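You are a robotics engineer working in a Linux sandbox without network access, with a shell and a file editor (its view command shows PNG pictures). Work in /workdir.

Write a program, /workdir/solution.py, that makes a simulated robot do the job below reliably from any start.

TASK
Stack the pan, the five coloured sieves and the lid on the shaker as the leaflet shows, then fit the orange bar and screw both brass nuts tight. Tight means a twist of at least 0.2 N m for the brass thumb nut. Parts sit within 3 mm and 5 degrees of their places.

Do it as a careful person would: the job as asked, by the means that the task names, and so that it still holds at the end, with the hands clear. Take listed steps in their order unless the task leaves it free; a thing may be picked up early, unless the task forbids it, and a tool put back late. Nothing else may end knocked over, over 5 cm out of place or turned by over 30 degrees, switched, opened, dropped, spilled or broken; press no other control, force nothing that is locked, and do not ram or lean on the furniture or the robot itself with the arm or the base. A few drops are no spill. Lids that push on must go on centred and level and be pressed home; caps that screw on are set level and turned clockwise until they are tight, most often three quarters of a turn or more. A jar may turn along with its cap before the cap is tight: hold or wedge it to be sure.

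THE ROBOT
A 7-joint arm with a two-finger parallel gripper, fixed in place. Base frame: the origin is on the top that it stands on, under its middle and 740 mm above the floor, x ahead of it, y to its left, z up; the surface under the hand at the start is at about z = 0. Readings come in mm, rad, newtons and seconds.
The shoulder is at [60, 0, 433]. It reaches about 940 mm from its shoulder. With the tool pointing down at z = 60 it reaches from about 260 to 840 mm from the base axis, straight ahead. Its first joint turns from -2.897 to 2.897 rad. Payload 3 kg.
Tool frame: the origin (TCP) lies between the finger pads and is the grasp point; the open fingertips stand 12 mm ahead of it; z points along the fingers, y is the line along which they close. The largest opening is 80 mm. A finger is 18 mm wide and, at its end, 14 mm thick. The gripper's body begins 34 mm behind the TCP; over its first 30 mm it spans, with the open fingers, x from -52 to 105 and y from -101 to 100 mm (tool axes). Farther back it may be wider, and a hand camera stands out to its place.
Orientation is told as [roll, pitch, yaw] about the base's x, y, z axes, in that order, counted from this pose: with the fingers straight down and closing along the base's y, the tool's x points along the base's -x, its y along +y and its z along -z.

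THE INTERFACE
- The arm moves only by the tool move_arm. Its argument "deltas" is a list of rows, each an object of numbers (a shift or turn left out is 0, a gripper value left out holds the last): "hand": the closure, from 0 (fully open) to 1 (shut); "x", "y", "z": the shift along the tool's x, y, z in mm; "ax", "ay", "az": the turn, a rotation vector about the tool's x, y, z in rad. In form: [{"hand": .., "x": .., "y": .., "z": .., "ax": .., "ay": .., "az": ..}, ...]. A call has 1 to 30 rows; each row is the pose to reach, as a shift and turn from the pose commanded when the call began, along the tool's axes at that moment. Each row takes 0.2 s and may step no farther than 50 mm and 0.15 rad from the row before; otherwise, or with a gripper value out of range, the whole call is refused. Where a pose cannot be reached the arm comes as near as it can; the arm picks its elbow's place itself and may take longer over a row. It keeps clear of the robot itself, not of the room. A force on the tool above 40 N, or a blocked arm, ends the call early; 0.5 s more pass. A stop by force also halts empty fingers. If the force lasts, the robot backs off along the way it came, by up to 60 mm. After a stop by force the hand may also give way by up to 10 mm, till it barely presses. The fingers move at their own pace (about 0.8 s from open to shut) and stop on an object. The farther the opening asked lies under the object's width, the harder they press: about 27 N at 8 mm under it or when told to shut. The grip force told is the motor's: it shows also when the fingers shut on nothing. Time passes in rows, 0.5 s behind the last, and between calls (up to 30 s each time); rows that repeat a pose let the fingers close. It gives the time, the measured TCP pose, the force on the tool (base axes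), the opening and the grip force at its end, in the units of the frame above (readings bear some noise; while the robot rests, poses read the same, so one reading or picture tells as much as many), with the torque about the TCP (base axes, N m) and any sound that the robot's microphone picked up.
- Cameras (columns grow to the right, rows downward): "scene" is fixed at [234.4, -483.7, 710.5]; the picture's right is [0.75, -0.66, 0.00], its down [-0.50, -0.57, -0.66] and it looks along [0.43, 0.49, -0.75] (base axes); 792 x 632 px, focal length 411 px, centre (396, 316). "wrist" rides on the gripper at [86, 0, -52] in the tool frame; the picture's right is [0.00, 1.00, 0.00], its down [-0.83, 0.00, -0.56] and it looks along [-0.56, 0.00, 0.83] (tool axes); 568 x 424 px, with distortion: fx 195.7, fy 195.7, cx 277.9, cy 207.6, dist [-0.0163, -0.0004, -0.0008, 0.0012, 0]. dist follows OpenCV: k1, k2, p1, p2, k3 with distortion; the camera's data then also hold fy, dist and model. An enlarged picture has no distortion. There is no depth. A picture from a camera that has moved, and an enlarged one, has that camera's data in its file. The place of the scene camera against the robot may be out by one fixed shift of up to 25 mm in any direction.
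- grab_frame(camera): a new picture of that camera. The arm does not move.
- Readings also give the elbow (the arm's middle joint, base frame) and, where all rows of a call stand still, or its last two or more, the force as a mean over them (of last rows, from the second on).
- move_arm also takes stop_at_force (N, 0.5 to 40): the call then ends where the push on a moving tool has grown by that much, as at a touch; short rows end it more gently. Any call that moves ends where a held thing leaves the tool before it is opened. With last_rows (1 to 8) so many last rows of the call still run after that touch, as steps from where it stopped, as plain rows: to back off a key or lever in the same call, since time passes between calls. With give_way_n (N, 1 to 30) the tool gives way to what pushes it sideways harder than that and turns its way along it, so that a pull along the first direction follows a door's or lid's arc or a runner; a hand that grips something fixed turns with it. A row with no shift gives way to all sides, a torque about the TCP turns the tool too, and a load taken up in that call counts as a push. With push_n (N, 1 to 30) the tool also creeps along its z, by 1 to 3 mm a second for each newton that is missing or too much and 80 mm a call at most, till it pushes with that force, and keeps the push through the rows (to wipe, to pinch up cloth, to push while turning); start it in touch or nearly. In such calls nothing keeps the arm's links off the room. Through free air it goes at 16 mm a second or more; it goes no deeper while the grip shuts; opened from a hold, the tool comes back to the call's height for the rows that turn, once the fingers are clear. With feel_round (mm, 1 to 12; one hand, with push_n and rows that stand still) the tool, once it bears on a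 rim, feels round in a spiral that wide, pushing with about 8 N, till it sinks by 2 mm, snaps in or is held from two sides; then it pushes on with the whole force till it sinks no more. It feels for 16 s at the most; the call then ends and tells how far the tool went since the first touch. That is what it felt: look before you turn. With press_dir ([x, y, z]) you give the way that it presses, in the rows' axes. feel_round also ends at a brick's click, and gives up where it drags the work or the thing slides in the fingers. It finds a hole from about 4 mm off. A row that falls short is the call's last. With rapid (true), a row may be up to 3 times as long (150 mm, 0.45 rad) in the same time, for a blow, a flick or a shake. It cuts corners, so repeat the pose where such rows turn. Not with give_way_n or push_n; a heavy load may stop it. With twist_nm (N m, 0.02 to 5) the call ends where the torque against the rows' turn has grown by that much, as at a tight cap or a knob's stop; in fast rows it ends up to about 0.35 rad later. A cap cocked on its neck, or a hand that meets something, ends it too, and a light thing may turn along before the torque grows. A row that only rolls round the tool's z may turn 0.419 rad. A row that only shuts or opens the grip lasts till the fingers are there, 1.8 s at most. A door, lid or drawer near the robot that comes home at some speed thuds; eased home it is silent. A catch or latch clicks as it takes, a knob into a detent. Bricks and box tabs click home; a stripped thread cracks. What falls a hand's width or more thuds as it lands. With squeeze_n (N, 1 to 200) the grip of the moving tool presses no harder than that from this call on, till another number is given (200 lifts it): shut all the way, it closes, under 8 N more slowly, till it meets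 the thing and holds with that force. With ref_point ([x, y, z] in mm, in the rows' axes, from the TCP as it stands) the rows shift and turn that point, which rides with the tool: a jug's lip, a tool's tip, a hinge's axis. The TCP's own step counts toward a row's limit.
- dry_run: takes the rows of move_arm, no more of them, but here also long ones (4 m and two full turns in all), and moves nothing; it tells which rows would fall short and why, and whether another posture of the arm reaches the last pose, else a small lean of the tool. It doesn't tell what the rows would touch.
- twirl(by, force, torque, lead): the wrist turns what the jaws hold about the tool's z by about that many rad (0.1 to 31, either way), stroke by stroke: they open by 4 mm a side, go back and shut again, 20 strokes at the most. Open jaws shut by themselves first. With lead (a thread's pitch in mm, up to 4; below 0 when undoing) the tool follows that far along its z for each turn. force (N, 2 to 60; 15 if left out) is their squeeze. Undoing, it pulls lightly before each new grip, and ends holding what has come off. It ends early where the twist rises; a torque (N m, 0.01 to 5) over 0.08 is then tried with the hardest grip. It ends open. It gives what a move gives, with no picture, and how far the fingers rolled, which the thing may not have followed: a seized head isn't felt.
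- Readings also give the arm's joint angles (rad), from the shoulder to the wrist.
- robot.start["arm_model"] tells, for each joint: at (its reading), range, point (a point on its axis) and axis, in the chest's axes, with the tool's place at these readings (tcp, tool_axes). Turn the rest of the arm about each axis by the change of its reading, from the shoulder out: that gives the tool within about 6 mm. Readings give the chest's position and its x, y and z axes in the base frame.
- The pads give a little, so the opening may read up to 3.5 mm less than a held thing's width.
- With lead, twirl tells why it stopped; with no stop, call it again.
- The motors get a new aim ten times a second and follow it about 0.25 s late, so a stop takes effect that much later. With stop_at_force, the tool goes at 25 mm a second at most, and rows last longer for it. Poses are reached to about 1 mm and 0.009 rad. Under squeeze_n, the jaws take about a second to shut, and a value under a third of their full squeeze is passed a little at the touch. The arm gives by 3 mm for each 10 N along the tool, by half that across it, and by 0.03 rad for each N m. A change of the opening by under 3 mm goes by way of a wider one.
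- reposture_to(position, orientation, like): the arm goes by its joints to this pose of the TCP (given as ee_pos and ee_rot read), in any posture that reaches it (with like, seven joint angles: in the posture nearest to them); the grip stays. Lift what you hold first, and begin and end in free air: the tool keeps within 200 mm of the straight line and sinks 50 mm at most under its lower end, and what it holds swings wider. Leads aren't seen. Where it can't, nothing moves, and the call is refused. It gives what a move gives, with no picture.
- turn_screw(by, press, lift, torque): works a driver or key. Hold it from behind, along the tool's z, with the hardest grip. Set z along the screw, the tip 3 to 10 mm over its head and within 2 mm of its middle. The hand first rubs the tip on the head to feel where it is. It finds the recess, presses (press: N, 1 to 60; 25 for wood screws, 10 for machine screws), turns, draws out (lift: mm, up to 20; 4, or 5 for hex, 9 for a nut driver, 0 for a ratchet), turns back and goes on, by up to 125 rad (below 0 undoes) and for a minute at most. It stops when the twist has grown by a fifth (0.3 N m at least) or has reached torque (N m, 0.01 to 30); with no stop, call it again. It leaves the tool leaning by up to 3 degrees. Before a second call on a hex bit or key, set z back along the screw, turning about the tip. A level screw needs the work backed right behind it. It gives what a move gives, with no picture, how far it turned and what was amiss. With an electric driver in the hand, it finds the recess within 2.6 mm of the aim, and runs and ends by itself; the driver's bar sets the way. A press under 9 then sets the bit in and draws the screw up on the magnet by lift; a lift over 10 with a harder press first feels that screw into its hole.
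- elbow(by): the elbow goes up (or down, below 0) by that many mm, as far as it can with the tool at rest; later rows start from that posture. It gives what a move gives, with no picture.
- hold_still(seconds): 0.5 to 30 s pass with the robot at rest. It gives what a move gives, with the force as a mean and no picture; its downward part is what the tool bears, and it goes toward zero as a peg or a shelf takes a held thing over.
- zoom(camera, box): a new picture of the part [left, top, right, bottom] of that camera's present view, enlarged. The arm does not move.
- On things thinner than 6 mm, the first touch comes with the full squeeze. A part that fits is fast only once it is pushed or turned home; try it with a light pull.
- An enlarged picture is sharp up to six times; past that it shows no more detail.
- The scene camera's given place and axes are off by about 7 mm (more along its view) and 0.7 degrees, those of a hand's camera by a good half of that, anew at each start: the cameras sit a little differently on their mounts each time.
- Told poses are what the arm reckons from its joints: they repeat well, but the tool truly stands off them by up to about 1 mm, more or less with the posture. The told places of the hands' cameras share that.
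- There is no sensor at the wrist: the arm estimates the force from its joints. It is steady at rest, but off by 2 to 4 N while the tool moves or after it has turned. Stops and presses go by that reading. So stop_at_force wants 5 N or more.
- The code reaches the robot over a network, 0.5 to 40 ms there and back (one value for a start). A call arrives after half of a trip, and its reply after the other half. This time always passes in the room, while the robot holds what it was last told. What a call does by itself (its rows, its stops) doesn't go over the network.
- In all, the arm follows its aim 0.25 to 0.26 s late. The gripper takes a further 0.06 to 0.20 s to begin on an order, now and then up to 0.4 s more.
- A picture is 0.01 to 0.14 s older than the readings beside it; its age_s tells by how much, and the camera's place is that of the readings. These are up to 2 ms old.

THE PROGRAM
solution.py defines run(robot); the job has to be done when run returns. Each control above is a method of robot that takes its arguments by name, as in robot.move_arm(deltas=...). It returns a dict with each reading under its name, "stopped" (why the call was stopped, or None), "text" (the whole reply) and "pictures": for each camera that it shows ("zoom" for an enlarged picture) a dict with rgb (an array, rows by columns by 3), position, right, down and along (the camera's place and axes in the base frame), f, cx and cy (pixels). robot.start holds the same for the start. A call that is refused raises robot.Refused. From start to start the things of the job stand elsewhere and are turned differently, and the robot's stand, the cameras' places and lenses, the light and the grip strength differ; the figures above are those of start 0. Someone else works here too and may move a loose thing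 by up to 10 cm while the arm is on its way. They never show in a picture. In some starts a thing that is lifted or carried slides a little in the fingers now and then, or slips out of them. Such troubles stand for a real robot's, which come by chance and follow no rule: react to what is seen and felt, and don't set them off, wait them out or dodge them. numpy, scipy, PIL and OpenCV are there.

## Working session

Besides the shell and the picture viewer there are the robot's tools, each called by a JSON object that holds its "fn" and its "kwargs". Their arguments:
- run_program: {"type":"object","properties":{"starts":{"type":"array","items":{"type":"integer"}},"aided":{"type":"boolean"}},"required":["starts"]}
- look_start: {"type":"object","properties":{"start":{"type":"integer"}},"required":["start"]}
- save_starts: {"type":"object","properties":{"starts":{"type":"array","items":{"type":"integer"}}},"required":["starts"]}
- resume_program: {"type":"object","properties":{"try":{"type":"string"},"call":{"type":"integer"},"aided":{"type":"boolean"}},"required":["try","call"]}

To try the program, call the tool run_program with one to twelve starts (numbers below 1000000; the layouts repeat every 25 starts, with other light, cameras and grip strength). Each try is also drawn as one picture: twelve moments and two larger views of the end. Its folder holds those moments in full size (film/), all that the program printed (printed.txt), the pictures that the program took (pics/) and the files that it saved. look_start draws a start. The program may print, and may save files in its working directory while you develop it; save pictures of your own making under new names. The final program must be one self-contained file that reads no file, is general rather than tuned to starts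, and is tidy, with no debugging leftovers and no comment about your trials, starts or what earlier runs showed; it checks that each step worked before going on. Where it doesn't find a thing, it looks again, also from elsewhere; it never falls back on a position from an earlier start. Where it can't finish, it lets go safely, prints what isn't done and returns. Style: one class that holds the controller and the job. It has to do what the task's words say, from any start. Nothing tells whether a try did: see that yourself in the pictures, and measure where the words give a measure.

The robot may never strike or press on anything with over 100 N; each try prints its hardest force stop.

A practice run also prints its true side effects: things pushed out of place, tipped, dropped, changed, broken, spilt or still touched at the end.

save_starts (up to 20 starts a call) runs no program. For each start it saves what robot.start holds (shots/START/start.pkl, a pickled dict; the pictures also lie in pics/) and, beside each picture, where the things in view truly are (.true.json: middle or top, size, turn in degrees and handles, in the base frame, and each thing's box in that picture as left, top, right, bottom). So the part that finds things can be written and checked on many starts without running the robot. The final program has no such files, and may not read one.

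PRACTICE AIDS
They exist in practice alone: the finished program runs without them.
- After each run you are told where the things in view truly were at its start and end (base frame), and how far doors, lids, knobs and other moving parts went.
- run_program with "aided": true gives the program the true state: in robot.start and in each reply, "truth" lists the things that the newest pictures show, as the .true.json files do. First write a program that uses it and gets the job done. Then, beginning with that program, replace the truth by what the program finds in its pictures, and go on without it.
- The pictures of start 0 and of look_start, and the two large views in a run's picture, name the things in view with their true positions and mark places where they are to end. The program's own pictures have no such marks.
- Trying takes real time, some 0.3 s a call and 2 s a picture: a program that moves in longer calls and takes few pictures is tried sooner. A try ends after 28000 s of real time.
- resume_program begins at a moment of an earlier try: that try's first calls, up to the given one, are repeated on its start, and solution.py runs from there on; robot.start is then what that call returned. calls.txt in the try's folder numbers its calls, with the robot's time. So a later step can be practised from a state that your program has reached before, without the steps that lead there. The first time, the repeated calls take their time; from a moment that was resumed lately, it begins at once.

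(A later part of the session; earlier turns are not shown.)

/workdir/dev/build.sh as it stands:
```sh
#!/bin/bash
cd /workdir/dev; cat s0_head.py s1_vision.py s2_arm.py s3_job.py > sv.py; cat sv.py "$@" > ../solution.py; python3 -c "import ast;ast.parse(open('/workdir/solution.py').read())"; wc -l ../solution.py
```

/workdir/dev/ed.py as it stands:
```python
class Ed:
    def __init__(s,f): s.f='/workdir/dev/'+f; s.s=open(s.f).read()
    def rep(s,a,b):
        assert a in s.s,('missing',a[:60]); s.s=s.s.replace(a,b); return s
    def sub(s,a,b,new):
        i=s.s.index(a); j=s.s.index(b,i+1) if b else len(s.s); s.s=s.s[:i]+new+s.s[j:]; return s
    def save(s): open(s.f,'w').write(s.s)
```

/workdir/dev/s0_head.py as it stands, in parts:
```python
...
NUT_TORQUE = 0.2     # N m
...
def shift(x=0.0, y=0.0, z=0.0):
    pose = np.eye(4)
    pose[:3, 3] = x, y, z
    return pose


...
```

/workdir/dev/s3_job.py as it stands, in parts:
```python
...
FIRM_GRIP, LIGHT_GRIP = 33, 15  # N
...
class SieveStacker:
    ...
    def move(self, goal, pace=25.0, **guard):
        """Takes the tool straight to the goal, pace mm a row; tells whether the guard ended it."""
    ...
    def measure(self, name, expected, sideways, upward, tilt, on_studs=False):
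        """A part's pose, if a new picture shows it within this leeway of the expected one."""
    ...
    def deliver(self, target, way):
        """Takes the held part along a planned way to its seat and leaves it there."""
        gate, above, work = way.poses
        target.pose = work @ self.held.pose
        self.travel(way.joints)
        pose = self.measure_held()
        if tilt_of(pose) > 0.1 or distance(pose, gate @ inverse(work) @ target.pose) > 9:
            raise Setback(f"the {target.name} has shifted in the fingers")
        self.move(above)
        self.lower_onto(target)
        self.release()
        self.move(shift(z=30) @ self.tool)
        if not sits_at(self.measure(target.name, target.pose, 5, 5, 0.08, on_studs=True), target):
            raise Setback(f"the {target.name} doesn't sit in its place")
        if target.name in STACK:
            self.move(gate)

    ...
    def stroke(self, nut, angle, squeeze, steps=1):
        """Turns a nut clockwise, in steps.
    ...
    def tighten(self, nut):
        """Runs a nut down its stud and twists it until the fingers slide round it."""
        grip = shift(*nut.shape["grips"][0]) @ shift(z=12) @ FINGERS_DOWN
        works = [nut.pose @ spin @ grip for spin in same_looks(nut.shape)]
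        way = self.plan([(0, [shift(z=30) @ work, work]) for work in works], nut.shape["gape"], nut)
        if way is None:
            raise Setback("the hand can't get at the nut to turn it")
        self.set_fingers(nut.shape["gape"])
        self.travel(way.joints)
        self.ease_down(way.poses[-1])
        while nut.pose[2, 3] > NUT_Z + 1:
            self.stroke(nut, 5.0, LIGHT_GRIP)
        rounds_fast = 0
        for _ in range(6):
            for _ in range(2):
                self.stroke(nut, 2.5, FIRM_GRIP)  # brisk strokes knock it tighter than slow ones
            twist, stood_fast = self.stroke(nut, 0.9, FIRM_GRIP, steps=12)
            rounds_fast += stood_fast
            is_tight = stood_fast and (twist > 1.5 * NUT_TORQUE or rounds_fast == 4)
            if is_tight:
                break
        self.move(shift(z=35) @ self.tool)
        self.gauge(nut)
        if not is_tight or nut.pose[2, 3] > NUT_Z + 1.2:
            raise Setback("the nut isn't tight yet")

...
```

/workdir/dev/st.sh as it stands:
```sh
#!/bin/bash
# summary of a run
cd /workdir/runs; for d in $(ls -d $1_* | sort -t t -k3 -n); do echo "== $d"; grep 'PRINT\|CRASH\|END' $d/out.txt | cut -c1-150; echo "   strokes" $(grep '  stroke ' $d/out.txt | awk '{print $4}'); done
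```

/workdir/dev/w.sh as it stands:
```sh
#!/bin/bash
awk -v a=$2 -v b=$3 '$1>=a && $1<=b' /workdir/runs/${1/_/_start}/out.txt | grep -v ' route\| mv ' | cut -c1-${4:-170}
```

{"fn": "run_program", "kwargs": {"starts": [301,302,303,304,305,306,307,308,309,310,311,312]}}

```text
start 301: the program ran to its end; ended at 611 s after 408 calls; force stops 0; side effects: none; picture: runs/038_start301/film.png
truly, at the start (base frame, mm): sieve pan middle [745.0, 299.0, 15.0], turned 146.0 degrees; blue sieve middle [270.0, 64.0, 15.0], turned -22.0 degrees; green sieve middle [601.0, 167.0, 15.0], turned 74.0 degrees; yellow sieve middle [465.0, 68.0, 15.0], turned -18.0 degrees; red sieve middle [284.0, 285.0, 15.0], turned -4.0 degrees; black sieve middle [148.0, 306.0, 15.0], turned 172.0 degrees; sieve lid middle [618.0, 329.0, 14.0], turned 59.0 degrees; clamp bar middle [453.0, 366.0, 6.0], turned -15.0 degrees; brass thumb nut middle [742.0, 96.0, 7.0], turned 76.0 degrees; brass thumb nut middle [613.0, 78.0, 7.0], turned -135.0 degrees
truly, at the end (base frame, mm): sieve pan middle [461.0, 205.0, 51.0], turned -138.0 degrees; blue sieve middle [460.0, 204.0, 75.0], turned -141.0 degrees; green sieve middle [460.0, 205.0, 99.0], turned 103.0 degrees; yellow sieve middle [461.0, 205.0, 123.0], turned -19.0 degrees; red sieve middle [460.0, 205.0, 147.0], turned -33.0 degrees; black sieve middle [460.0, 205.0, 171.0], turned 97.0 degrees; sieve lid middle [460.0, 205.0, 194.0], turned 74.0 degrees; clamp bar middle [460.0, 205.0, 214.0], turned 0.0 degrees; brass thumb nut middle [534.0, 205.0, 227.0], turned 64.0 degrees; brass thumb nut middle [386.0, 205.0, 227.0], turned -160.0 degrees; sieve leaflet middle [464.0, 540.0, 133.0], turned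 -4.0 degrees; bearing bar middle [827.0, 215.0, 15.0], turned 0.0 degrees

start 302: the program ran to its end; ended at 685 s after 455 calls; force stops 0; side effects: none; picture: runs/038_start302/film.png
truly, at the start (base frame, mm): sieve pan middle [740.0, -318.0, 15.0], turned -134.0 degrees; blue sieve middle [225.0, 31.0, 15.0], turned -63.0 degrees; green sieve middle [609.0, -359.0, 15.0], turned -97.0 degrees; yellow sieve middle [442.0, 24.0, 15.0], turned -169.0 degrees; red sieve middle [307.0, -156.0, 15.0], turned -22.0 degrees; black sieve middle [401.0, 179.0, 15.0], turned 12.0 degrees; sieve lid middle [660.0, -220.0, 14.0], turned 114.0 degrees; clamp bar middle [552.0, -99.0, 6.0], turned -45.0 degrees; brass thumb nut middle [474.0, -351.0, 7.0], turned 106.0 degrees; brass thumb nut middle [569.0, -180.0, 7.0], turned 69.0 degrees; sieve leaflet middle [710.0, 48.0, 133.0], turned -47.0 degrees
truly, at the end (base frame, mm): sieve pan middle [471.0, -180.0, 51.0], turned -133.0 degrees; blue sieve middle [471.0, -181.0, 75.0], turned -87.0 degrees; green sieve middle [471.0, -181.0, 99.0], turned 128.0 degrees; yellow sieve middle [470.0, -181.0, 123.0], turned 132.0 degrees; red sieve middle [470.0, -181.0, 147.0], turned -84.0 degrees; black sieve middle [471.0, -181.0, 171.0], turned -60.0 degrees; sieve lid middle [471.0, -181.0, 194.0], turned 129.0 degrees; clamp bar middle [471.0, -181.0, 214.0], turned -45.0 degrees; brass thumb nut middle [418.0, -128.0, 227.0], turned 71.0 degrees; brass thumb nut middle [523.0, -233.0, 227.0], turned 55.0 degrees; sieve leaflet middle [710.0, 48.0, 133.0], turned -47.0 degrees; bearing bar middle [737.0, -433.0, 15.0], turned -45.0 degrees

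start 303: the program ran to its end; ended at 585 s after 392 calls; force stops 0; side effects: none; picture: runs/038_start303/film.png
truly, at the start (base frame, mm): sieve pan middle [817.0, -204.0, 15.0], turned -125.0 degrees; blue sieve middle [206.0, 18.0, 15.0], turned -104.0 degrees; green sieve middle [495.0, -363.0, 15.0], turned 135.0 degrees; yellow sieve middle [424.0, 77.0, 15.0], turned -109.0 degrees; red sieve middle [352.0, -38.0, 15.0], turned -62.0 degrees; black sieve middle [341.0, -210.0, 15.0], turned 51.0 degrees; sieve lid middle [658.0, -324.0, 14.0], turned 128.0 degrees; clamp bar middle [545.0, -68.0, 6.0], turned 0.0 degrees; brass thumb nut middle [602.0, -385.0, 7.0], turned 96.0 degrees; brass thumb nut middle [663.0, -147.0, 7.0], turned -34.0 degrees
truly, at the end (base frame, mm): sieve pan middle [471.0, -181.0, 51.0], turned -50.0 degrees; blue sieve middle [470.0, -180.0, 75.0], turned -108.0 degrees; green sieve middle [470.0, -179.0, 99.0], turned 135.0 degrees; yellow sieve middle [470.0, -180.0, 123.0], turned -169.0 degrees; red sieve middle [470.0, -180.0, 147.0], turned 176.0 degrees; black sieve middle [470.0, -180.0, 171.0], turned 10.0 degrees; sieve lid middle [471.0, -180.0, 194.0], turned 143.0 degrees; clamp bar middle [470.0, -180.0, 214.0], turned -45.0 degrees; brass thumb nut middle [418.0, -128.0, 227.0], turned 103.0 degrees; brass thumb nut middle [523.0, -233.0, 227.0], turned -58.0 degrees; bearing bar middle [737.0, -433.0, 15.0], turned -45.0 degrees; sieve leaflet middle [677.0, 93.0, 133.0], turned -40.0 degrees

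start 304: the program ran to its end; ended at 673 s after 444 calls; force stops 1, the hardest at 40 N; side effects: none; picture: runs/038_start304/film.png
truly, at the start (base frame, mm): sieve pan middle [656.0, -262.0, 15.0], turned 130.0 degrees; blue sieve middle [224.0, -12.0, 15.0], turned -100.0 degrees; green sieve middle [457.0, -389.0, 15.0], turned -21.0 degrees; yellow sieve middle [373.0, -292.0, 15.0], turned -139.0 degrees; red sieve middle [293.0, -186.0, 15.0], turned 179.0 degrees; black sieve middle [327.0, 111.0, 15.0], turned 165.0 degrees; sieve lid middle [568.0, -430.0, 14.0], turned 46.0 degrees; clamp bar middle [448.0, -24.0, 6.0], turned -21.0 degrees; brass thumb nut middle [605.0, -152.0, 7.0], turned 29.0 degrees; brass thumb nut middle [714.0, -189.0, 7.0], turned -69.0 degrees
truly, at the end (base frame, mm): sieve pan middle [470.0, -181.0, 51.0], turned 24.0 degrees; blue sieve middle [470.0, -181.0, 75.0], turned -33.0 degrees; green sieve middle [470.0, -181.0, 99.0], turned -6.0 degrees; yellow sieve middle [470.0, -180.0, 123.0], turned -138.0 degrees; red sieve middle [470.0, -180.0, 147.0], turned 176.0 degrees; black sieve middle [471.0, -181.0, 171.0], turned 16.0 degrees; sieve lid middle [470.0, -180.0, 194.0], turned 76.0 degrees; clamp bar middle [470.0, -180.0, 214.0], turned -45.0 degrees; brass thumb nut middle [523.0, -233.0, 227.0], turned 19.0 degrees; brass thumb nut middle [418.0, -128.0, 227.0], turned -92.0 degrees; sieve leaflet middle [718.0, 64.0, 133.0], turned -47.0 degrees; bearing bar middle [737.0, -433.0, 15.0], turned -45.0 degrees

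start 305: the program ran to its end; ended at 560 s after 381 calls; force stops 1, the hardest at 40 N; side effects: none; picture: runs/038_start305/film.png
truly, at the start (base frame, mm): sieve pan middle [750.0, 258.0, 15.0], turned 9.0 degrees; blue sieve middle [233.0, 109.0, 15.0], turned -36.0 degrees; green sieve middle [576.0, 79.0, 15.0], turned 68.0 degrees; yellow sieve middle [324.0, 335.0, 15.0], turned 124.0 degrees; red sieve middle [432.0, 17.0, 15.0], turned -89.0 degrees; black sieve middle [203.0, 266.0, 15.0], turned -89.0 degrees; sieve lid middle [627.0, 220.0, 14.0], turned 17.0 degrees; clamp bar middle [478.0, 345.0, 6.0], turned -36.0 degrees; brass thumb nut middle [766.0, 23.0, 7.0], turned 129.0 degrees; brass thumb nut middle [723.0, 373.0, 7.0], turned -150.0 degrees; sieve leaflet middle [478.0, 526.0, 133.0], turned 1.0 degrees
truly, at the end (base frame, mm): sieve pan middle [460.0, 205.0, 51.0], turned 85.0 degrees; blue sieve middle [461.0, 205.0, 75.0], turned -110.0 degrees; green sieve middle [460.0, 205.0, 99.0], turned 69.0 degrees; yellow sieve middle [460.0, 205.0, 123.0], turned 48.0 degrees; red sieve middle [460.0, 205.0, 147.0], turned -73.0 degrees; black sieve middle [459.0, 205.0, 171.0], turned -164.0 degrees; sieve lid middle [459.0, 205.0, 194.0], turned -28.0 degrees; clamp bar middle [460.0, 205.0, 214.0], turned 0.0 degrees; brass thumb nut middle [534.0, 205.0, 227.0], turned 119.0 degrees; brass thumb nut middle [386.0, 205.0, 227.0], turned -174.0 degrees; sieve leaflet middle [478.0, 526.0, 133.0], turned 1.0 degrees; bearing bar middle [827.0, 215.0, 15.0], turned 0.0 degrees

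start 306: the program ran to its end; ended at 704 s after 490 calls; force stops 1, the hardest at 40 N; side effects: none; picture: runs/038_start306/film.png
truly, at the start (base frame, mm): sieve pan middle [284.0, -763.0, 15.0], turned -78.0 degrees; blue sieve middle [16.0, -456.0, 15.0], turned -30.0 degrees; green sieve middle [-7.0, -658.0, 15.0], turned -68.0 degrees; yellow sieve middle [296.0, -292.0, 15.0], turned 86.0 degrees; red sieve middle [27.0, -311.0, 15.0], turned 134.0 degrees; black sieve middle [187.0, -273.0, 15.0], turned -85.0 degrees; sieve lid middle [260.0, -628.0, 14.0], turned -54.0 degrees; clamp bar middle [293.0, -461.0, 6.0], turned -70.0 degrees; brass thumb nut middle [78.0, -783.0, 7.0], turned 125.0 degrees; brass thumb nut middle [161.0, -616.0, 7.0], turned -43.0 degrees
truly, at the end (base frame, mm): sieve pan middle [155.0, -460.0, 51.0], turned -2.0 degrees; blue sieve middle [155.0, -461.0, 75.0], turned 0.0 degrees; green sieve middle [155.0, -460.0, 99.0], turned 2.0 degrees; yellow sieve middle [155.0, -460.0, 123.0], turned 41.0 degrees; red sieve middle [155.0, -460.0, 147.0], turned 134.0 degrees; black sieve middle [155.0, -459.0, 171.0], turned -116.0 degrees; sieve lid middle [155.0, -459.0, 194.0], turned -93.0 degrees; clamp bar middle [156.0, -461.0, 214.0], turned -90.0 degrees; brass thumb nut middle [155.0, -534.0, 227.0], turned 132.0 degrees; brass thumb nut middle [155.0, -386.0, 227.0], turned -80.0 degrees; sieve leaflet middle [482.0, -426.0, 133.0], turned -90.0 degrees; bearing bar middle [165.0, -827.0, 15.0], turned -90.0 degrees

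start 307: the program ran to its end; ended at 592 s after 382 calls; force stops 0; side effects: none; picture: runs/038_start307/film.png
truly, at the start (base frame, mm): sieve pan middle [710.0, -347.0, 15.0], turned -34.0 degrees; blue sieve middle [239.0, -32.0, 15.0], turned -100.0 degrees; green sieve middle [449.0, -457.0, 15.0], turned -138.0 degrees; yellow sieve middle [419.0, 56.0, 15.0], turned -77.0 degrees; red sieve middle [553.0, -69.0, 15.0], turned -19.0 degrees; black sieve middle [292.0, 115.0, 15.0], turned -67.0 degrees; sieve lid middle [652.0, -203.0, 14.0], turned 47.0 degrees; clamp bar middle [327.0, -176.0, 6.0], turned 123.0 degrees; brass thumb nut middle [606.0, -341.0, 7.0], turned 27.0 degrees; brass thumb nut middle [525.0, -310.0, 7.0], turned 158.0 degrees; sieve leaflet middle [711.0, 23.0, 133.0], turned -42.0 degrees
truly, at the end (base frame, mm): sieve pan middle [470.0, -180.0, 51.0], turned 42.0 degrees; blue sieve middle [470.0, -180.0, 75.0], turned -88.0 degrees; green sieve middle [470.0, -180.0, 99.0], turned -108.0 degrees; yellow sieve middle [471.0, -180.0, 123.0], turned -122.0 degrees; red sieve middle [470.0, -180.0, 147.0], turned 86.0 degrees; black sieve middle [471.0, -180.0, 171.0], turned 125.0 degrees; sieve lid middle [470.0, -181.0, 194.0], turned 62.0 degrees; clamp bar middle [470.0, -180.0, 214.0], turned 135.0 degrees; brass thumb nut middle [418.0, -128.0, 227.0], turned 31.0 degrees; brass thumb nut middle [523.0, -233.0, 227.0], turned 162.0 degrees; sieve leaflet middle [711.0, 23.0, 133.0], turned -42.0 degrees; bearing bar middle [737.0, -433.0, 15.0], turned -45.0 degrees

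start 308: the program ran to its end; ended at 673 s after 439 calls; force stops 0; side effects: none; picture: runs/038_start308/film.png
truly, at the start (base frame, mm): sieve pan middle [728.0, -313.0, 15.0], turned 137.0 degrees; blue sieve middle [218.0, -33.0, 15.0], turned -68.0 degrees; green sieve middle [609.0, -380.0, 15.0], turned -60.0 degrees; yellow sieve middle [410.0, 13.0, 15.0], turned -18.0 degrees; red sieve middle [294.0, -222.0, 15.0], turned 51.0 degrees; black sieve middle [295.0, 107.0, 15.0], turned 114.0 degrees; sieve lid middle [613.0, -229.0, 14.0], turned -46.0 degrees; clamp bar middle [420.0, -351.0, 6.0], turned 140.0 degrees; brass thumb nut middle [688.0, -120.0, 7.0], turned -56.0 degrees; brass thumb nut middle [581.0, -295.0, 7.0], turned 137.0 degrees
truly, at the end (base frame, mm): sieve pan middle [470.0, -180.0, 51.0], turned -178.0 degrees; blue sieve middle [470.0, -180.0, 75.0], turned 101.0 degrees; green sieve middle [470.0, -180.0, 99.0], turned 165.0 degrees; yellow sieve middle [470.0, -180.0, 123.0], turned -93.0 degrees; red sieve middle [470.0, -180.0, 147.0], turned 51.0 degrees; black sieve middle [471.0, -180.0, 171.0], turned -38.0 degrees; sieve lid middle [471.0, -180.0, 194.0], turned -76.0 degrees; clamp bar middle [470.0, -180.0, 214.0], turned 135.0 degrees; brass thumb nut middle [523.0, -233.0, 227.0], turned 21.0 degrees; brass thumb nut middle [418.0, -128.0, 227.0], turned 115.0 degrees; sieve leaflet middle [730.0, 22.0, 133.0], turned -45.0 degrees; bearing bar middle [737.0, -433.0, 15.0], turned -45.0 degrees

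start 309: the program ran to its end; ended at 566 s after 385 calls; force stops 0; side effects: none; picture: runs/038_start309/film.png
truly, at the start (base frame, mm): sieve pan middle [598.0, -329.0, 15.0], turned 139.0 degrees; blue sieve middle [302.0, -87.0, 15.0], turned -77.0 degrees; green sieve middle [471.0, -383.0, 15.0], turned 5.0 degrees; yellow sieve middle [459.0, 13.0, 15.0], turned -69.0 degrees; red sieve middle [371.0, -295.0, 15.0], turned -113.0 degrees; black sieve middle [329.0, 129.0, 15.0], turned -18.0 degrees; sieve lid middle [721.0, -288.0, 14.0], turned 49.0 degrees; clamp bar middle [574.0, -103.0, 6.0], turned 104.0 degrees; brass thumb nut middle [516.0, -467.0, 7.0], turned -107.0 degrees; brass thumb nut middle [653.0, -487.0, 7.0], turned 83.0 degrees
truly, at the end (base frame, mm): sieve pan middle [470.0, -180.0, 51.0], turned 49.0 degrees; blue sieve middle [470.0, -180.0, 75.0], turned -153.0 degrees; green sieve middle [470.0, -180.0, 99.0], turned 21.0 degrees; yellow sieve middle [470.0, -180.0, 123.0], turned -143.0 degrees; red sieve middle [470.0, -180.0, 147.0], turned -113.0 degrees; black sieve middle [471.0, -181.0, 171.0], turned -124.0 degrees; sieve lid middle [471.0, -181.0, 194.0], turned 49.0 degrees; clamp bar middle [470.0, -180.0, 214.0], turned -45.0 degrees; brass thumb nut middle [418.0, -128.0, 227.0], turned -99.0 degrees; brass thumb nut middle [523.0, -233.0, 227.0], turned 74.0 degrees; sieve leaflet middle [685.0, 38.0, 133.0], turned -46.0 degrees; bearing bar middle [737.0, -433.0, 15.0], turned -45.0 degrees

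start 310: the program ran to its end; ended at 834 s after 585 calls; force stops 0; side effects: none; picture: runs/038_start310/film.png
truly, at the start (base frame, mm): sieve pan middle [654.0, -397.0, 15.0], turned -65.0 degrees; blue sieve middle [248.0, 35.0, 15.0], turned -59.0 degrees; green sieve middle [682.0, -227.0, 15.0], turned -49.0 degrees; yellow sieve middle [409.0, -34.0, 15.0], turned -11.0 degrees; red sieve middle [399.0, -287.0, 15.0], turned -37.0 degrees; black sieve middle [358.0, 131.0, 15.0], turned 72.0 degrees; sieve lid middle [463.0, -421.0, 14.0], turned 142.0 degrees; clamp bar middle [579.0, -83.0, 6.0], turned -46.0 degrees; brass thumb nut middle [850.0, -224.0, 7.0], turned -85.0 degrees; brass thumb nut middle [783.0, -353.0, 7.0], turned 87.0 degrees
truly, at the end (base frame, mm): sieve pan middle [470.0, -181.0, 51.0], turned 39.0 degrees; blue sieve middle [471.0, -181.0, 75.0], turned 106.0 degrees; green sieve middle [471.0, -181.0, 99.0], turned 87.0 degrees; yellow sieve middle [471.0, -181.0, 123.0], turned 64.0 degrees; red sieve middle [470.0, -180.0, 147.0], turned -38.0 degrees; black sieve middle [470.0, -181.0, 171.0], turned 11.0 degrees; sieve lid middle [470.0, -180.0, 194.0], turned 112.0 degrees; clamp bar middle [470.0, -180.0, 214.0], turned -45.0 degrees; brass thumb nut middle [523.0, -233.0, 227.0], turned 3.0 degrees; brass thumb nut middle [418.0, -128.0, 227.0], turned -177.0 degrees; sieve leaflet middle [713.0, 64.0, 133.0], turned -46.0 degrees; bearing bar middle [737.0, -433.0, 15.0], turned -45.0 degrees

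start 311: the program ran to its end; ended at 617 s after 408 calls; force stops 0; side effects: none; picture: runs/038_start311/film.png
truly, at the start (base frame, mm): sieve pan middle [764.0, -349.0, 15.0], turned 60.0 degrees; blue sieve middle [221.0, -41.0, 15.0], turned -88.0 degrees; green sieve middle [509.0, -522.0, 15.0], turned -23.0 degrees; yellow sieve middle [461.0, 10.0, 15.0], turned -38.0 degrees; red sieve middle [355.0, -125.0, 15.0], turned -5.0 degrees; black sieve middle [413.0, 144.0, 15.0], turned 131.0 degrees; sieve lid middle [671.0, -281.0, 14.0], turned -40.0 degrees; clamp bar middle [580.0, -117.0, 6.0], turned -62.0 degrees; brass thumb nut middle [707.0, -457.0, 7.0], turned 76.0 degrees; brass thumb nut middle [625.0, -510.0, 7.0], turned -121.0 degrees
truly, at the end (base frame, mm): sieve pan middle [506.0, -215.0, 51.0], turned 120.0 degrees; blue sieve middle [506.0, -215.0, 75.0], turned -90.0 degrees; green sieve middle [506.0, -216.0, 99.0], turned 5.0 degrees; yellow sieve middle [506.0, -216.0, 123.0], turned 178.0 degrees; red sieve middle [506.0, -216.0, 147.0], turned -20.0 degrees; black sieve middle [506.0, -216.0, 171.0], turned 71.0 degrees; sieve lid middle [506.0, -216.0, 194.0], turned -10.0 degrees; clamp bar middle [506.0, -216.0, 214.0], turned -45.0 degrees; brass thumb nut middle [558.0, -268.0, 227.0], turned 67.0 degrees; brass thumb nut middle [453.0, -163.0, 227.0], turned 171.0 degrees; sieve leaflet middle [748.0, -33.0, 133.0], turned -47.0 degrees; bearing bar middle [772.0, -468.0, 15.0], turned -45.0 degrees

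start 312: the program ran to its end; ended at 698 s after 458 calls; force stops 1, the hardest at 40 N; side effects: none; picture: runs/038_start312/film.png
truly, at the start (base frame, mm): sieve pan middle [306.0, 786.0, 15.0], turned 36.0 degrees; blue sieve middle [-45.0, 263.0, 15.0], turned 26.0 degrees; green sieve middle [332.0, 575.0, 15.0], turned -45.0 degrees; yellow sieve middle [316.0, 352.0, 15.0], turned -178.0 degrees; red sieve middle [108.0, 298.0, 15.0], turned 53.0 degrees; black sieve middle [-170.0, 388.0, 15.0], turned 54.0 degrees; sieve lid middle [219.0, 677.0, 14.0], turned 18.0 degrees; clamp bar middle [48.0, 528.0, 6.0], turned 26.0 degrees; brass thumb nut middle [457.0, 462.0, 7.0], turned 45.0 degrees; brass thumb nut middle [476.0, 601.0, 7.0], turned 116.0 degrees
truly, at the end (base frame, mm): sieve pan middle [180.0, 470.0, 51.0], turned 62.0 degrees; blue sieve middle [180.0, 471.0, 75.0], turned -64.0 degrees; green sieve middle [181.0, 470.0, 99.0], turned 16.0 degrees; yellow sieve middle [181.0, 470.0, 123.0], turned -164.0 degrees; red sieve middle [181.0, 471.0, 147.0], turned -18.0 degrees; black sieve middle [180.0, 471.0, 171.0], turned -1.0 degrees; sieve lid middle [180.0, 471.0, 194.0], turned 29.0 degrees; clamp bar middle [181.0, 471.0, 214.0], turned 45.0 degrees; brass thumb nut middle [128.0, 418.0, 227.0], turned 23.0 degrees; brass thumb nut middle [233.0, 523.0, 227.0], turned 107.0 degrees; sieve leaflet middle [11.0, 716.0, 133.0], turned 46.0 degrees; bearing bar middle [433.0, 737.0, 15.0], turned 45.0 degrees
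```

```bash
cd /workdir/dev && ./st.sh 038; grep '40 N' ../runs/038_*/out.txt | cut -c1-330; ls ../runs/038_start301; cat ../runs/038_start301/printed.txt
```

```text
== 038_start301
 610.5 PRINT The stack is built and clamped.
 610.5 END grip 31.0 real 872 shaker [459.92 205.09] 0.0
   strokes 0.44+ 0.29+ 0.44+
== 038_start302
  98.7 PRINT Setback: the blue slipped out of the fingers
 546.8 PRINT Setback: the nut slipped out of the fingers
 684.7 PRINT The stack is built and clamped.
 684.7 END grip 21.2 real 1000 shaker [ 470.31 -180.39] -45.0
   strokes 0.37+ 0.31+
== 038_start303
 584.5 PRINT The stack is built and clamped.
 584.5 END grip 40.3 real 854 shaker [ 469.87 -179.67] -44.9
   strokes 0.41+ 0.45+
== 038_start304
  87.8 PRINT Setback: the blue slipped out of the fingers
 673.2 PRINT The stack is built and clamped.
 673.2 END grip 25.3 real 1112 shaker [ 470.08 -179.97] -44.9
   strokes 0.35+ 0.45+
== 038_start305
 560.4 PRINT The stack is built and clamped.
 560.4 END grip 32.5 real 766 shaker [460.04 205.11] 0.1
   strokes 0.32+ 0.46+
== 038_start306
 107.6 PRINT Setback: the green slipped out of the fingers
 261.9 PRINT Setback: the lid has shifted in the fingers
 308.7 PRINT Setback: the bar doesn't sit in its place
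 533.5 PRINT Setback: the nut isn't where it was seen
 704.1 PRINT The stack is built and clamped.
 704.1 END grip 43.6 real 1040 shaker [ 155.03 -459.91] -90.0
   strokes 0.44+ 0.26+ 0.40+
== 038_start307
 591.7 PRINT The stack is built and clamped.
 591.7 END grip 34.5 real 831 shaker [ 470.29 -180.29] -45.0
   strokes 0.42+ 0.47+
== 038_start308
 673.4 PRINT The stack is built and clamped.
 673.4 END grip 23.6 real 1032 shaker [ 470.73 -180.34] -45.0
   strokes 0.32+ 0.24+ 0.33+
== 038_start309
 565.9 PRINT The stack is built and clamped.
 565.9 END grip 40.5 real 805 shaker [ 469.69 -180.3 ] -45.1
   strokes 0.33+ 0.36+
== 038_start310
 146.9 PRINT Setback: there is no clear way for the arm
 744.1 PRINT Setback: the nut isn't tight yet
 834.4 PRINT The stack is built and clamped.
 834.4 END grip 43.5 real 1734 shaker [ 470.53 -180.36] -45.0
   strokes 0.34+ 0.25- 0.40- 0.38- 0.33- 0.27+ 0.31- 0.35- 0.39- 0.35+
== 038_start311
 167.5 PRINT Setback: the yellow isn't where it was seen
 616.6 PRINT The stack is built and clamped.
 616.6 END grip 36.3 real 942 shaker [ 505.32 -215.79] -45.0
   strokes 0.44+ 0.51+
== 038_start312
 183.9 PRINT Setback: there is no clear way for the arm
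 280.3 PRINT Setback: the black slipped out of the fingers
 698.3 PRINT The stack is built and clamped.
 698.3 END grip 27.7 real 1257 shaker [179.57 469.98] 45.1
   strokes 0.40+ 0.31+
../runs/038_start304/out.txt: 521.4   NOTE roll (-74.0,0.0,234.2|z -0.001,0.004,-1.0|x -55) [-2.4, 1.3, -1.2] 25.9 [-0.18 -0.09 -0.17  2.79 -0.03  0.43 -1.73] stopped in row 6: the force on the tool passed its limit at 40 N (the readings are from after the stop); the commanded pose is now the measured one
../runs/038_start305/out.txt: 412.4   NOTE roll (-74.0,0.3,234.3|z -0.001,-0.003,-1.0|x -61) [1.0, 2.3, 0.7] 25.8 [ 0.41 -0.07  0.15  2.77  0.02  0.44 -1.52] stopped in row 7: the force on the tool passed its limit at 40 N (the readings are from after the stop); the commanded pose is now the measured one
../runs/038_start306/out.txt: 511.8   NOTE roll (-74.3,0.5,234.1|z 0.000,-0.007,-1.0|x -86) [-1.6, 2.1, -1.2] 26.0 [-0.65 -0.05 -0.69  2.73 -0.09  0.45 -1.32] stopped in row 7: the force on the tool passed its limit at 40 N (the readings are from after the stop); the commanded pose is now the measured one
../runs/038_start312/out.txt: 553.4   NOTE roll (-74.1,-0.4,234.4|z 0.001,-0.007,-1.0|x -86) [0.7, 2.3, -0.7] 26.2 [ 0.7   0.03  0.7   2.65 -0.05  0.47 -0.98] stopped in row 7: the force on the tool passed its limit at 40 N (the readings are from after the stop); the commanded pose is now the measured one
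calls.txt
film
film.png
log.pkl
out.txt
pics
printed.txt
solution.py
state.pkl
```

View /workdir/runs/038_start306/film.png

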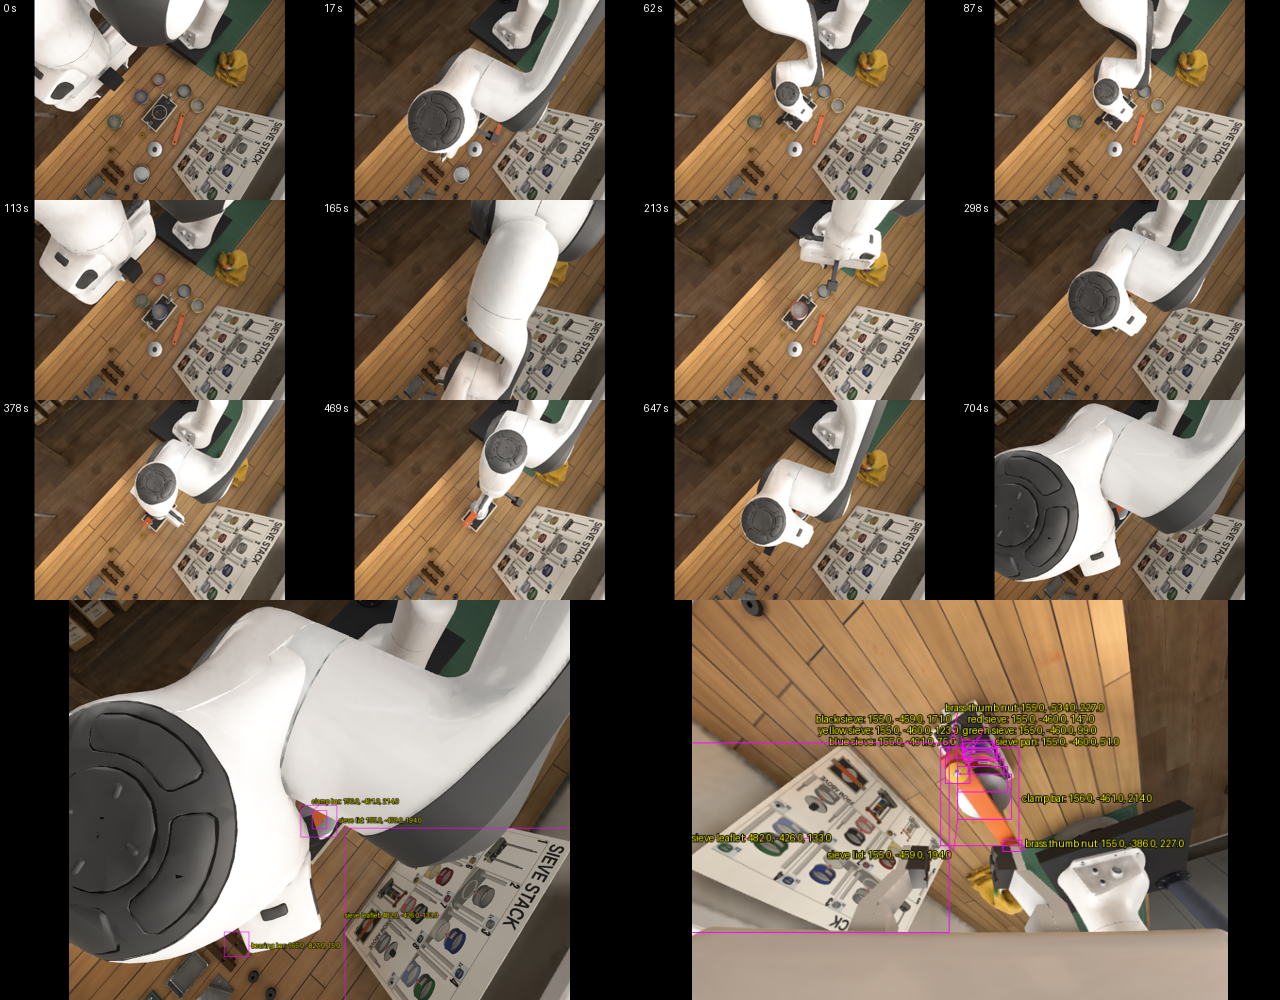

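```bash
cd /workdir/dev && ./w.sh 038_306 250 345 200; echo; awk '$1>=100 && $1<=175' ../runs/038_start310/out.txt | cut -c1-250
```

```text
 254.6  plan plan_delivery 1.0s ('5.3', '(0.5,-125.5,234.2|z -0.004,-0.003,-1.0|x -30)', '(0.5,-0.5,204.2|z -0.004,-0.003,-1.0|x -30)', '[-1.51  0.11 -0.12  2.53  0.02  0.51 -2.7 ]')
 260.7   meas 55 measure_held/deliver lid q0.50 (2.5,-125.3,204.8|z 0.028,-0.070,1.0|x -45) d [ 2.4  1.4 -5.7]
 261.9   meas 56 measure_held/deliver lid q0.78 (0.7,-125.4,201.0|z -0.000,-0.007,1.0|x -45) d [ 0.9 -0.1 -9.3]
 261.9 PRINT Setback: the lid has shifted in the fingers
 263.0 FIT lid
 263.0  plan plan_delivery 0.8s ('2.1', '(-0.1,-124.7,243.5|z -0.006,-0.007,-1.0|x -30)', '(-0.1,0.3,213.5|z -0.006,-0.007,-1.0|x -30)', '[-1.48  0.09 -0.15  2.53  0.01  0.53 -2.69]')
 264.5   meas 57 measure_held/deliver lid q0.77 (-0.0,-124.9,210.1|z 0.002,0.001,1.0|x -45) d [-0.1 -0.  -0. ]
 266.2   meas 58 measure_held/lower_onto/deliver lid q0.74 (-0.1,0.2,209.5|z 0.004,0.003,1.0|x -45) d [0. 0. 0.]
 271.7   meas 59 measure_held/lower_onto/deliver lid q0.68 (-0.3,-0.3,180.3|z 0.001,-0.006,1.0|x -45) d [-0.2 -0.1 -0. ]
 274.2   meas 60 deliver lid q0.93 (-0.3,-0.3,180.5|z 0.001,-0.003,1.0|x -45) d [-0.  -0.4  0.5]
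 275.9 FIT bar
 275.9  plan plan_grasp 0.8s ('25.5', '(1.1,137.4,65.7|z -0.141,-0.051,-1.0|x 20)', '(1.1,137.4,15.7|z -0.141,-0.051,-1.0|x 20)', '[-1.13  0.69  0.02  2.14  0.    0.46 -3.03]')
 283.9   exam 61 approach bar q0.96 True (0.6,137.5,0.0|z 0.000,0.000,1.0|x 20) d [-0.5  0.2  0. ]
 289.5  plan plan_delivery 0.2s ('6.6', '(0.4,-124.9,271.3|z -0.142,-0.002,-1.0|x 0)', '(0.4,0.1,224.3|z -0.142,-0.002,-1.0|x 0)', '[-1.65  0.07  0.01  2.42 -0.02  0.8  -3.19]')
 296.2   meas 62 measure_held/deliver bar q0.95 (-0.7,-124.3,250.0|z -0.000,-0.016,1.0|x 0) d [-0.5  0.3 -5. ]
 297.9   meas 63 measure_held/lower_onto/deliver bar q0.91 (-0.7,0.3,249.3|z -0.001,-0.024,1.0|x 0) d [-0.   0.1  0. ]
 306.3   meas 64 measure_held/lower_onto/deliver bar q0.92 (-0.0,0.0,207.8|z 0.000,-0.007,1.0|x 0) d [-0.1  0.1 -0.2]
 308.7   meas 65 deliver bar q0.86 (5.1,-0.4,207.8|z 0.029,-0.000,1.0|x 0) d [ 5.1 -0.4 -0.2]
 308.7 PRINT Setback: the bar doesn't sit in its place
 311.2 FIT bar
 344.0  survey 84.8s nut(156.1,5.1,0.0) nut(323.0,-78.7,0.0) leaflet [-48. 299. 132.] clutter 894
 344.0  plan plan_delivery 0.2s ('2.2', '(-0.0,-125.0,289.5|z 0.000,0.000,-1.0|x 180)', '(-0.0,-0.0,242.5|z 0.000,0.000,-1.0|x 180)', '[-1.5  -0.03 -0.14  2.51 -0.01  0.65 -0.06]')

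 100.7   meas 24 measure_held/lower_onto/deliver blue q0.98 (-0.7,0.7,91.0|z -0.006,-0.026,1.0|x 165) d [ 0.   0.  -0.1]
 106.3    mv lower_onto [ 0.  -0.  -0.5  3.1  2.9 -1.4] [1.4, -0.7, 3.0] 2.2
 106.3   meas 25 measure_held/lower_onto/deliver blue q0.97 (0.0,-0.0,60.4|z -0.002,-0.003,1.0|x 165) d [0.  0.  0.1]
 108.7   meas 26 deliver blue q0.97 (0.2,0.0,60.1|z -0.001,-0.002,1.0|x 165) d [-0.  -0.2  0.1]
 110.3 FIT green
 110.3  plan plan_grasp 0.2s ('6.7', '(157.8,144.6,77.0|z 0.000,0.000,-1.0|x -135)', '(157.8,144.6,27.0|z 0.000,0.000,-1.0|x -135)', '[-0.29  0.88  0.    1.72  0.    0.54 -0.3 ]')
 112.0   route 2.6s (250.0,-0.0,200.0|z -0.000,-0.000,-1.0|x -149)
 118.9   exam 27 approach green q0.96 True (183.1,117.2,0.0|z 0.000,0.000,1.0|x -0) d [-0.9 -1.2  0. ]
 124.6  plan plan_delivery 0.3s ('4.7', '(0.3,-162.5,140.5|z 0.004,0.000,-1.0|x 0)', '(0.3,-37.5,110.5|z 0.004,0.000,-1.0|x 0)', '[-0.77  0.31 -0.01  2.64  0.01  0.19 -3.16]')
 124.6   route 0.6s (156.8,144.0,77.5|z 0.001,0.001,-1.0|x -135) (250.0,-130.0,110.0|z 0.000,0.000,-1.0|x 4)
 133.4   meas 28 measure_held/deliver green q0.95 (-0.7,-125.6,114.2|z -0.003,-0.003,1.0|x 135) d [-0.2  0.4  0.2]
 135.3   meas 29 measure_held/lower_onto/deliver green q0.97 (0.4,-0.7,113.5|z -0.003,0.002,1.0|x 135) d [ 0.1 -0.   0. ]
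 140.7    mv lower_onto [ 0.6 -0.3 -0.4  7.  -0.3 -1.8] [-0.2, -0.4, 1.5] 2.6
 140.7   meas 30 measure_held/lower_onto/deliver green q0.97 (0.5,0.4,84.3|z 0.001,-0.007,1.0|x 135) d [ 0.  0. -0.]
 143.3   meas 31 deliver green q0.94 (0.9,0.1,84.3|z -0.001,-0.003,1.0|x 135) d [-0.4 -0.7  0.3]
 145.1 FIT yellow
 145.1  plan plan_grasp 0.2s ('5.4', '(-172.5,34.4,77.0|z -0.000,0.000,-1.0|x -45)', '(-172.5,34.4,27.0|z -0.000,0.000,-1.0|x -45)', '[-0.11  0.47  0.    2.86  0.   -0.19 -1.68]')
 146.9 PRINT Setback: there is no clear way for the arm
```

```bash
cd /workdir/dev && awk '$1>=145 && $1<=215' ../runs/038_start310/out.txt | cut -c1-250; echo;  awk '$1>=170 && $1<=240' ../runs/038_start312/out.txt | cut -c1-250; echo; awk '$1>=590' ../runs/038_start310/out.txt | cut -c1-200; cat t13.py
```

```text
 145.1 FIT yellow
 145.1  plan plan_grasp 0.2s ('5.4', '(-172.5,34.4,77.0|z -0.000,0.000,-1.0|x -45)', '(-172.5,34.4,27.0|z -0.000,0.000,-1.0|x -45)', '[-0.11  0.47  0.    2.86  0.   -0.19 -1.68]')
 146.9 PRINT Setback: there is no clear way for the arm
 179.1 FIT yellow
 182.4  survey 14.4s bar(8.5,146.0,0.0) lid(164.8,-176.0,0.0) red(24.8,-125.6,0.0) yellow(-146.9,60.5,0.0) black(-299.2,141.5,0.0) nut(344.5,100.1,0.0) nut(300.0,238.3,0.0) leaflet [  0. 319. 132.] clutter 811
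 182.4  plan plan_grasp 0.5s ('6.7', '(-182.7,50.9,77.0|z -0.000,0.000,-1.0|x -75)', '(-182.7,50.9,27.0|z -0.000,0.000,-1.0|x -75)', '[-0.05  0.47 -0.    2.85 -0.   -0.18 -1.1 ]')
 191.9   route 0.7s (-125.0,-0.0,320.0|z -0.000,0.000,-1.0|x -70)
 196.2   exam 38 approach yellow q0.95 True (-147.1,60.4,0.0|z 0.000,0.000,1.0|x 0) d [-0.2 -0.1  0. ]
 202.0  plan plan_delivery 0.2s ('4.1', '(0.3,-162.1,165.2|z 0.002,-0.005,-1.0|x -0)', '(0.3,-37.1,135.2|z 0.002,-0.005,-1.0|x -0)', '[-0.71  0.23 -0.06  2.65  0.03  0.26 -3.16]')
 202.0   route 1.8s (-250.0,130.0,110.0|z -0.000,-0.000,-1.0|x -58) (125.0,130.0,110.0|z -0.000,-0.000,-1.0|x 29) (250.0,-130.0,110.0|z 0.000,0.000,-1.0|x 4)
 212.5   meas 39 measure_held/deliver yellow q0.98 (-0.5,-125.2,138.2|z -0.002,0.006,1.0|x 75) d [-0.2 -0.   0.2]
 214.2   meas 40 measure_held/lower_onto/deliver yellow q0.99 (0.7,0.0,138.4|z -0.001,0.004,1.0|x 75) d [ 0.   0.1 -0. ]

 171.4   meas 36 measure_held/lower_onto/deliver yellow q0.95 (0.2,0.7,138.5|z 0.001,0.003,1.0|x 15) d [-0.1  0.1 -0. ]
 177.5   NOTE move (-0.1,-36.7,134.5|z 0.002,0.004,-1.0|x -1) [1.4, 0.6, 0.8] 2.6  stopped in row 6: the force on the tool changed by as much as was asked; the commanded pose now lies on the row's line, as far along as the tool got
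 177.5    mv lower_onto [ 0.2 -0.  -0.8  4.5  1.1  1.8] [1.4, 0.6, 0.8] 2.6
 177.5   meas 37 measure_held/lower_onto/deliver yellow q0.97 (-0.0,0.2,108.6|z -0.001,-0.002,1.0|x 15) d [-0.  -0.1 -0.1]
 180.0   meas 38 deliver yellow q0.97 (0.1,0.2,108.3|z -0.000,0.001,1.0|x 15) d [ 0.3 -0.1  0.3]
 181.7 FIT red
 181.7  plan plan_grasp 2.4s ('10.9', '(-191.8,-39.2,77.0|z -0.000,-0.000,-1.0|x 30)', '(-191.8,-39.2,27.0|z -0.000,-0.000,-1.0|x 30)', '[ 1.53  0.47  0.    2.88  0.   -0.21 -2.92]')
 183.9 PRINT Setback: there is no clear way for the arm
 216.2 FIT red
 219.4  survey 22.5s red(-173.2,-71.3,0.0) lid(173.5,117.4,0.0) black(-305.1,188.9,0.0) bar(-52.3,132.9,0.0) nut(190.2,-202.6,0.0) nut(301.9,-117.8,0.0) leaflet [ 60. 267. 132.] clutter 1058
 219.4  plan plan_grasp 1.0s ('10.7', '(-137.4,-80.8,77.0|z 0.000,0.000,-1.0|x -105)', '(-137.4,-80.8,27.0|z 0.000,0.000,-1.0|x -105)', '[ 1.32  0.48  0.    2.83 -0.   -0.16 -0.77]')
 229.2   route 1.5s (0.0,-130.0,320.0|z 0.000,0.000,-1.0|x -93)
 232.9   exam 45 approach red q0.94 True (-173.7,-70.4,0.0|z 0.000,0.000,1.0|x -0) d [-0.6  0.9  0. ]
 238.6  plan plan_delivery 0.3s ('3.8', '(-0.2,-162.2,188.9|z -0.007,-0.003,-1.0|x -180)', '(-0.2,-37.2,158.9|z -0.007,-0.003,-1.0|x -180)', '[ 1.07  0.17 -0.07  2.64  0.03  0.35  0.18]')
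 238.6   route 1.2s (-139.0,-80.4,77.3|z 0.007,0.001,-1.0|x -105) (-125.0,-240.0,110.0|z 0.000,0.000,-1.0|x 171)

 607.6   stroke 0.9 0.25- (73.7,-0.1,234.5
 634.4   stroke 0.9 0.40- (74.5,-0.2,234.2
 661.9   stroke 0.9 0.38- (73.9,-0.3,233.8
 688.8   stroke 0.9 0.33- (73.5,0.1,234.5
 715.9   stroke 0.9 0.27+ (74.7,0.8,235.0
 743.2   stroke 0.9 0.31- (73.5,-0.3,234.4
 744.1   meas 74 gauge/tighten nut q0.82 (73.8,0.0,219.8|z -0.001,0.001,1.0|x 120) d [ 0.1  0.2 -0.2]
 744.1 PRINT Setback: the nut isn't tight yet
 746.3  plan tighten 0.1s ('2.7', '(74.0,-0.0,264.5|z -0.000,0.000,-1.0|x -0)', '(74.0,-0.0,234.5|z -0.000,0.000,-1.0|x -0)', '[-0.47  0.17  0.    2.33 -0.    0.64 -2.82]')
 779.3   stroke 0.9 0.35- (73.9,-0.1,234.5
 805.8   stroke 0.9 0.39- (74.1,-0.2,234.5
 832.0   stroke 0.9 0.35+ (74.1,-0.2,234.4
 832.9   meas 75 gauge/tighten nut q0.71 (73.8,-0.1,219.8|z -0.001,0.002,1.0|x 120) d [-0.   0.2 -0.2]
 834.4 PRINT The stack is built and clamped.
 834.4 END grip 43.5 real 1734 shaker [ 470.53 -180.36] -45.0
# offline planning check on a saved state
from sv import *
from util import *
import time
def restore(pat):
    s=SieveStacker.__new__(SieveStacker); s.shunned=[]; vars(s).update(pickle.load(open(glob.glob('../runs/'+pat)[0]+'/state.pkl','rb'))); s.shunned=[]; return s
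if __name__=='__main__':
  for pat,xy in (('024_start8',(218,-33)),('024_start17',(244,-29)),('024_start19',(248,-24)),('024_start8',(224,-12)),('024_start8',(205,0))):
    s=restore(pat); p=make_part('blue',shift(*xy)); s.loose=[p]; t=time.time()
    w=s.plan_grasp(p,s.seats()[1].pose)
    print(pat,'%.1f'%(time.time()-t),w and (round(w.cost,1),w.poses[-1][:3,3],w.poses[-1][:3,2],w.joints))
    try: print(len(s.route(w.joints)))
    except Exception as e: print(e)
```

```bash
cd /workdir/dev && cp s3_job.py s3_v038.py && python3 - <<'E'
from ed import Ed
Ed('s3_job.py').rep("self.measure(target.name, target.pose, 5, 5, 0.08, on_studs=True), target)","self.measure(target.name, target.pose, 2, 5, 0.08, on_studs=True), target)").sub('''        rounds_fast = 0
''','''        self.move(shift(z=35) @ self.tool)
''','''        signs = []
        for _ in range(6):
            for _ in range(2):
                self.stroke(nut, 1.5, FIRM_GRIP)  # brisk strokes draw it tighter than slow ones
            twist, stood_fast = self.stroke(nut, 0.9, FIRM_GRIP, steps=12)
            signs.append((twist > 1.5 * NUT_TORQUE, stood_fast))
            is_tight = all(signs[-1]) or np.sum(signs) >= 4
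            if is_tight:
                break
''').save()
E
./build.sh d2.py
```

```text
1647 ../solution.py
```

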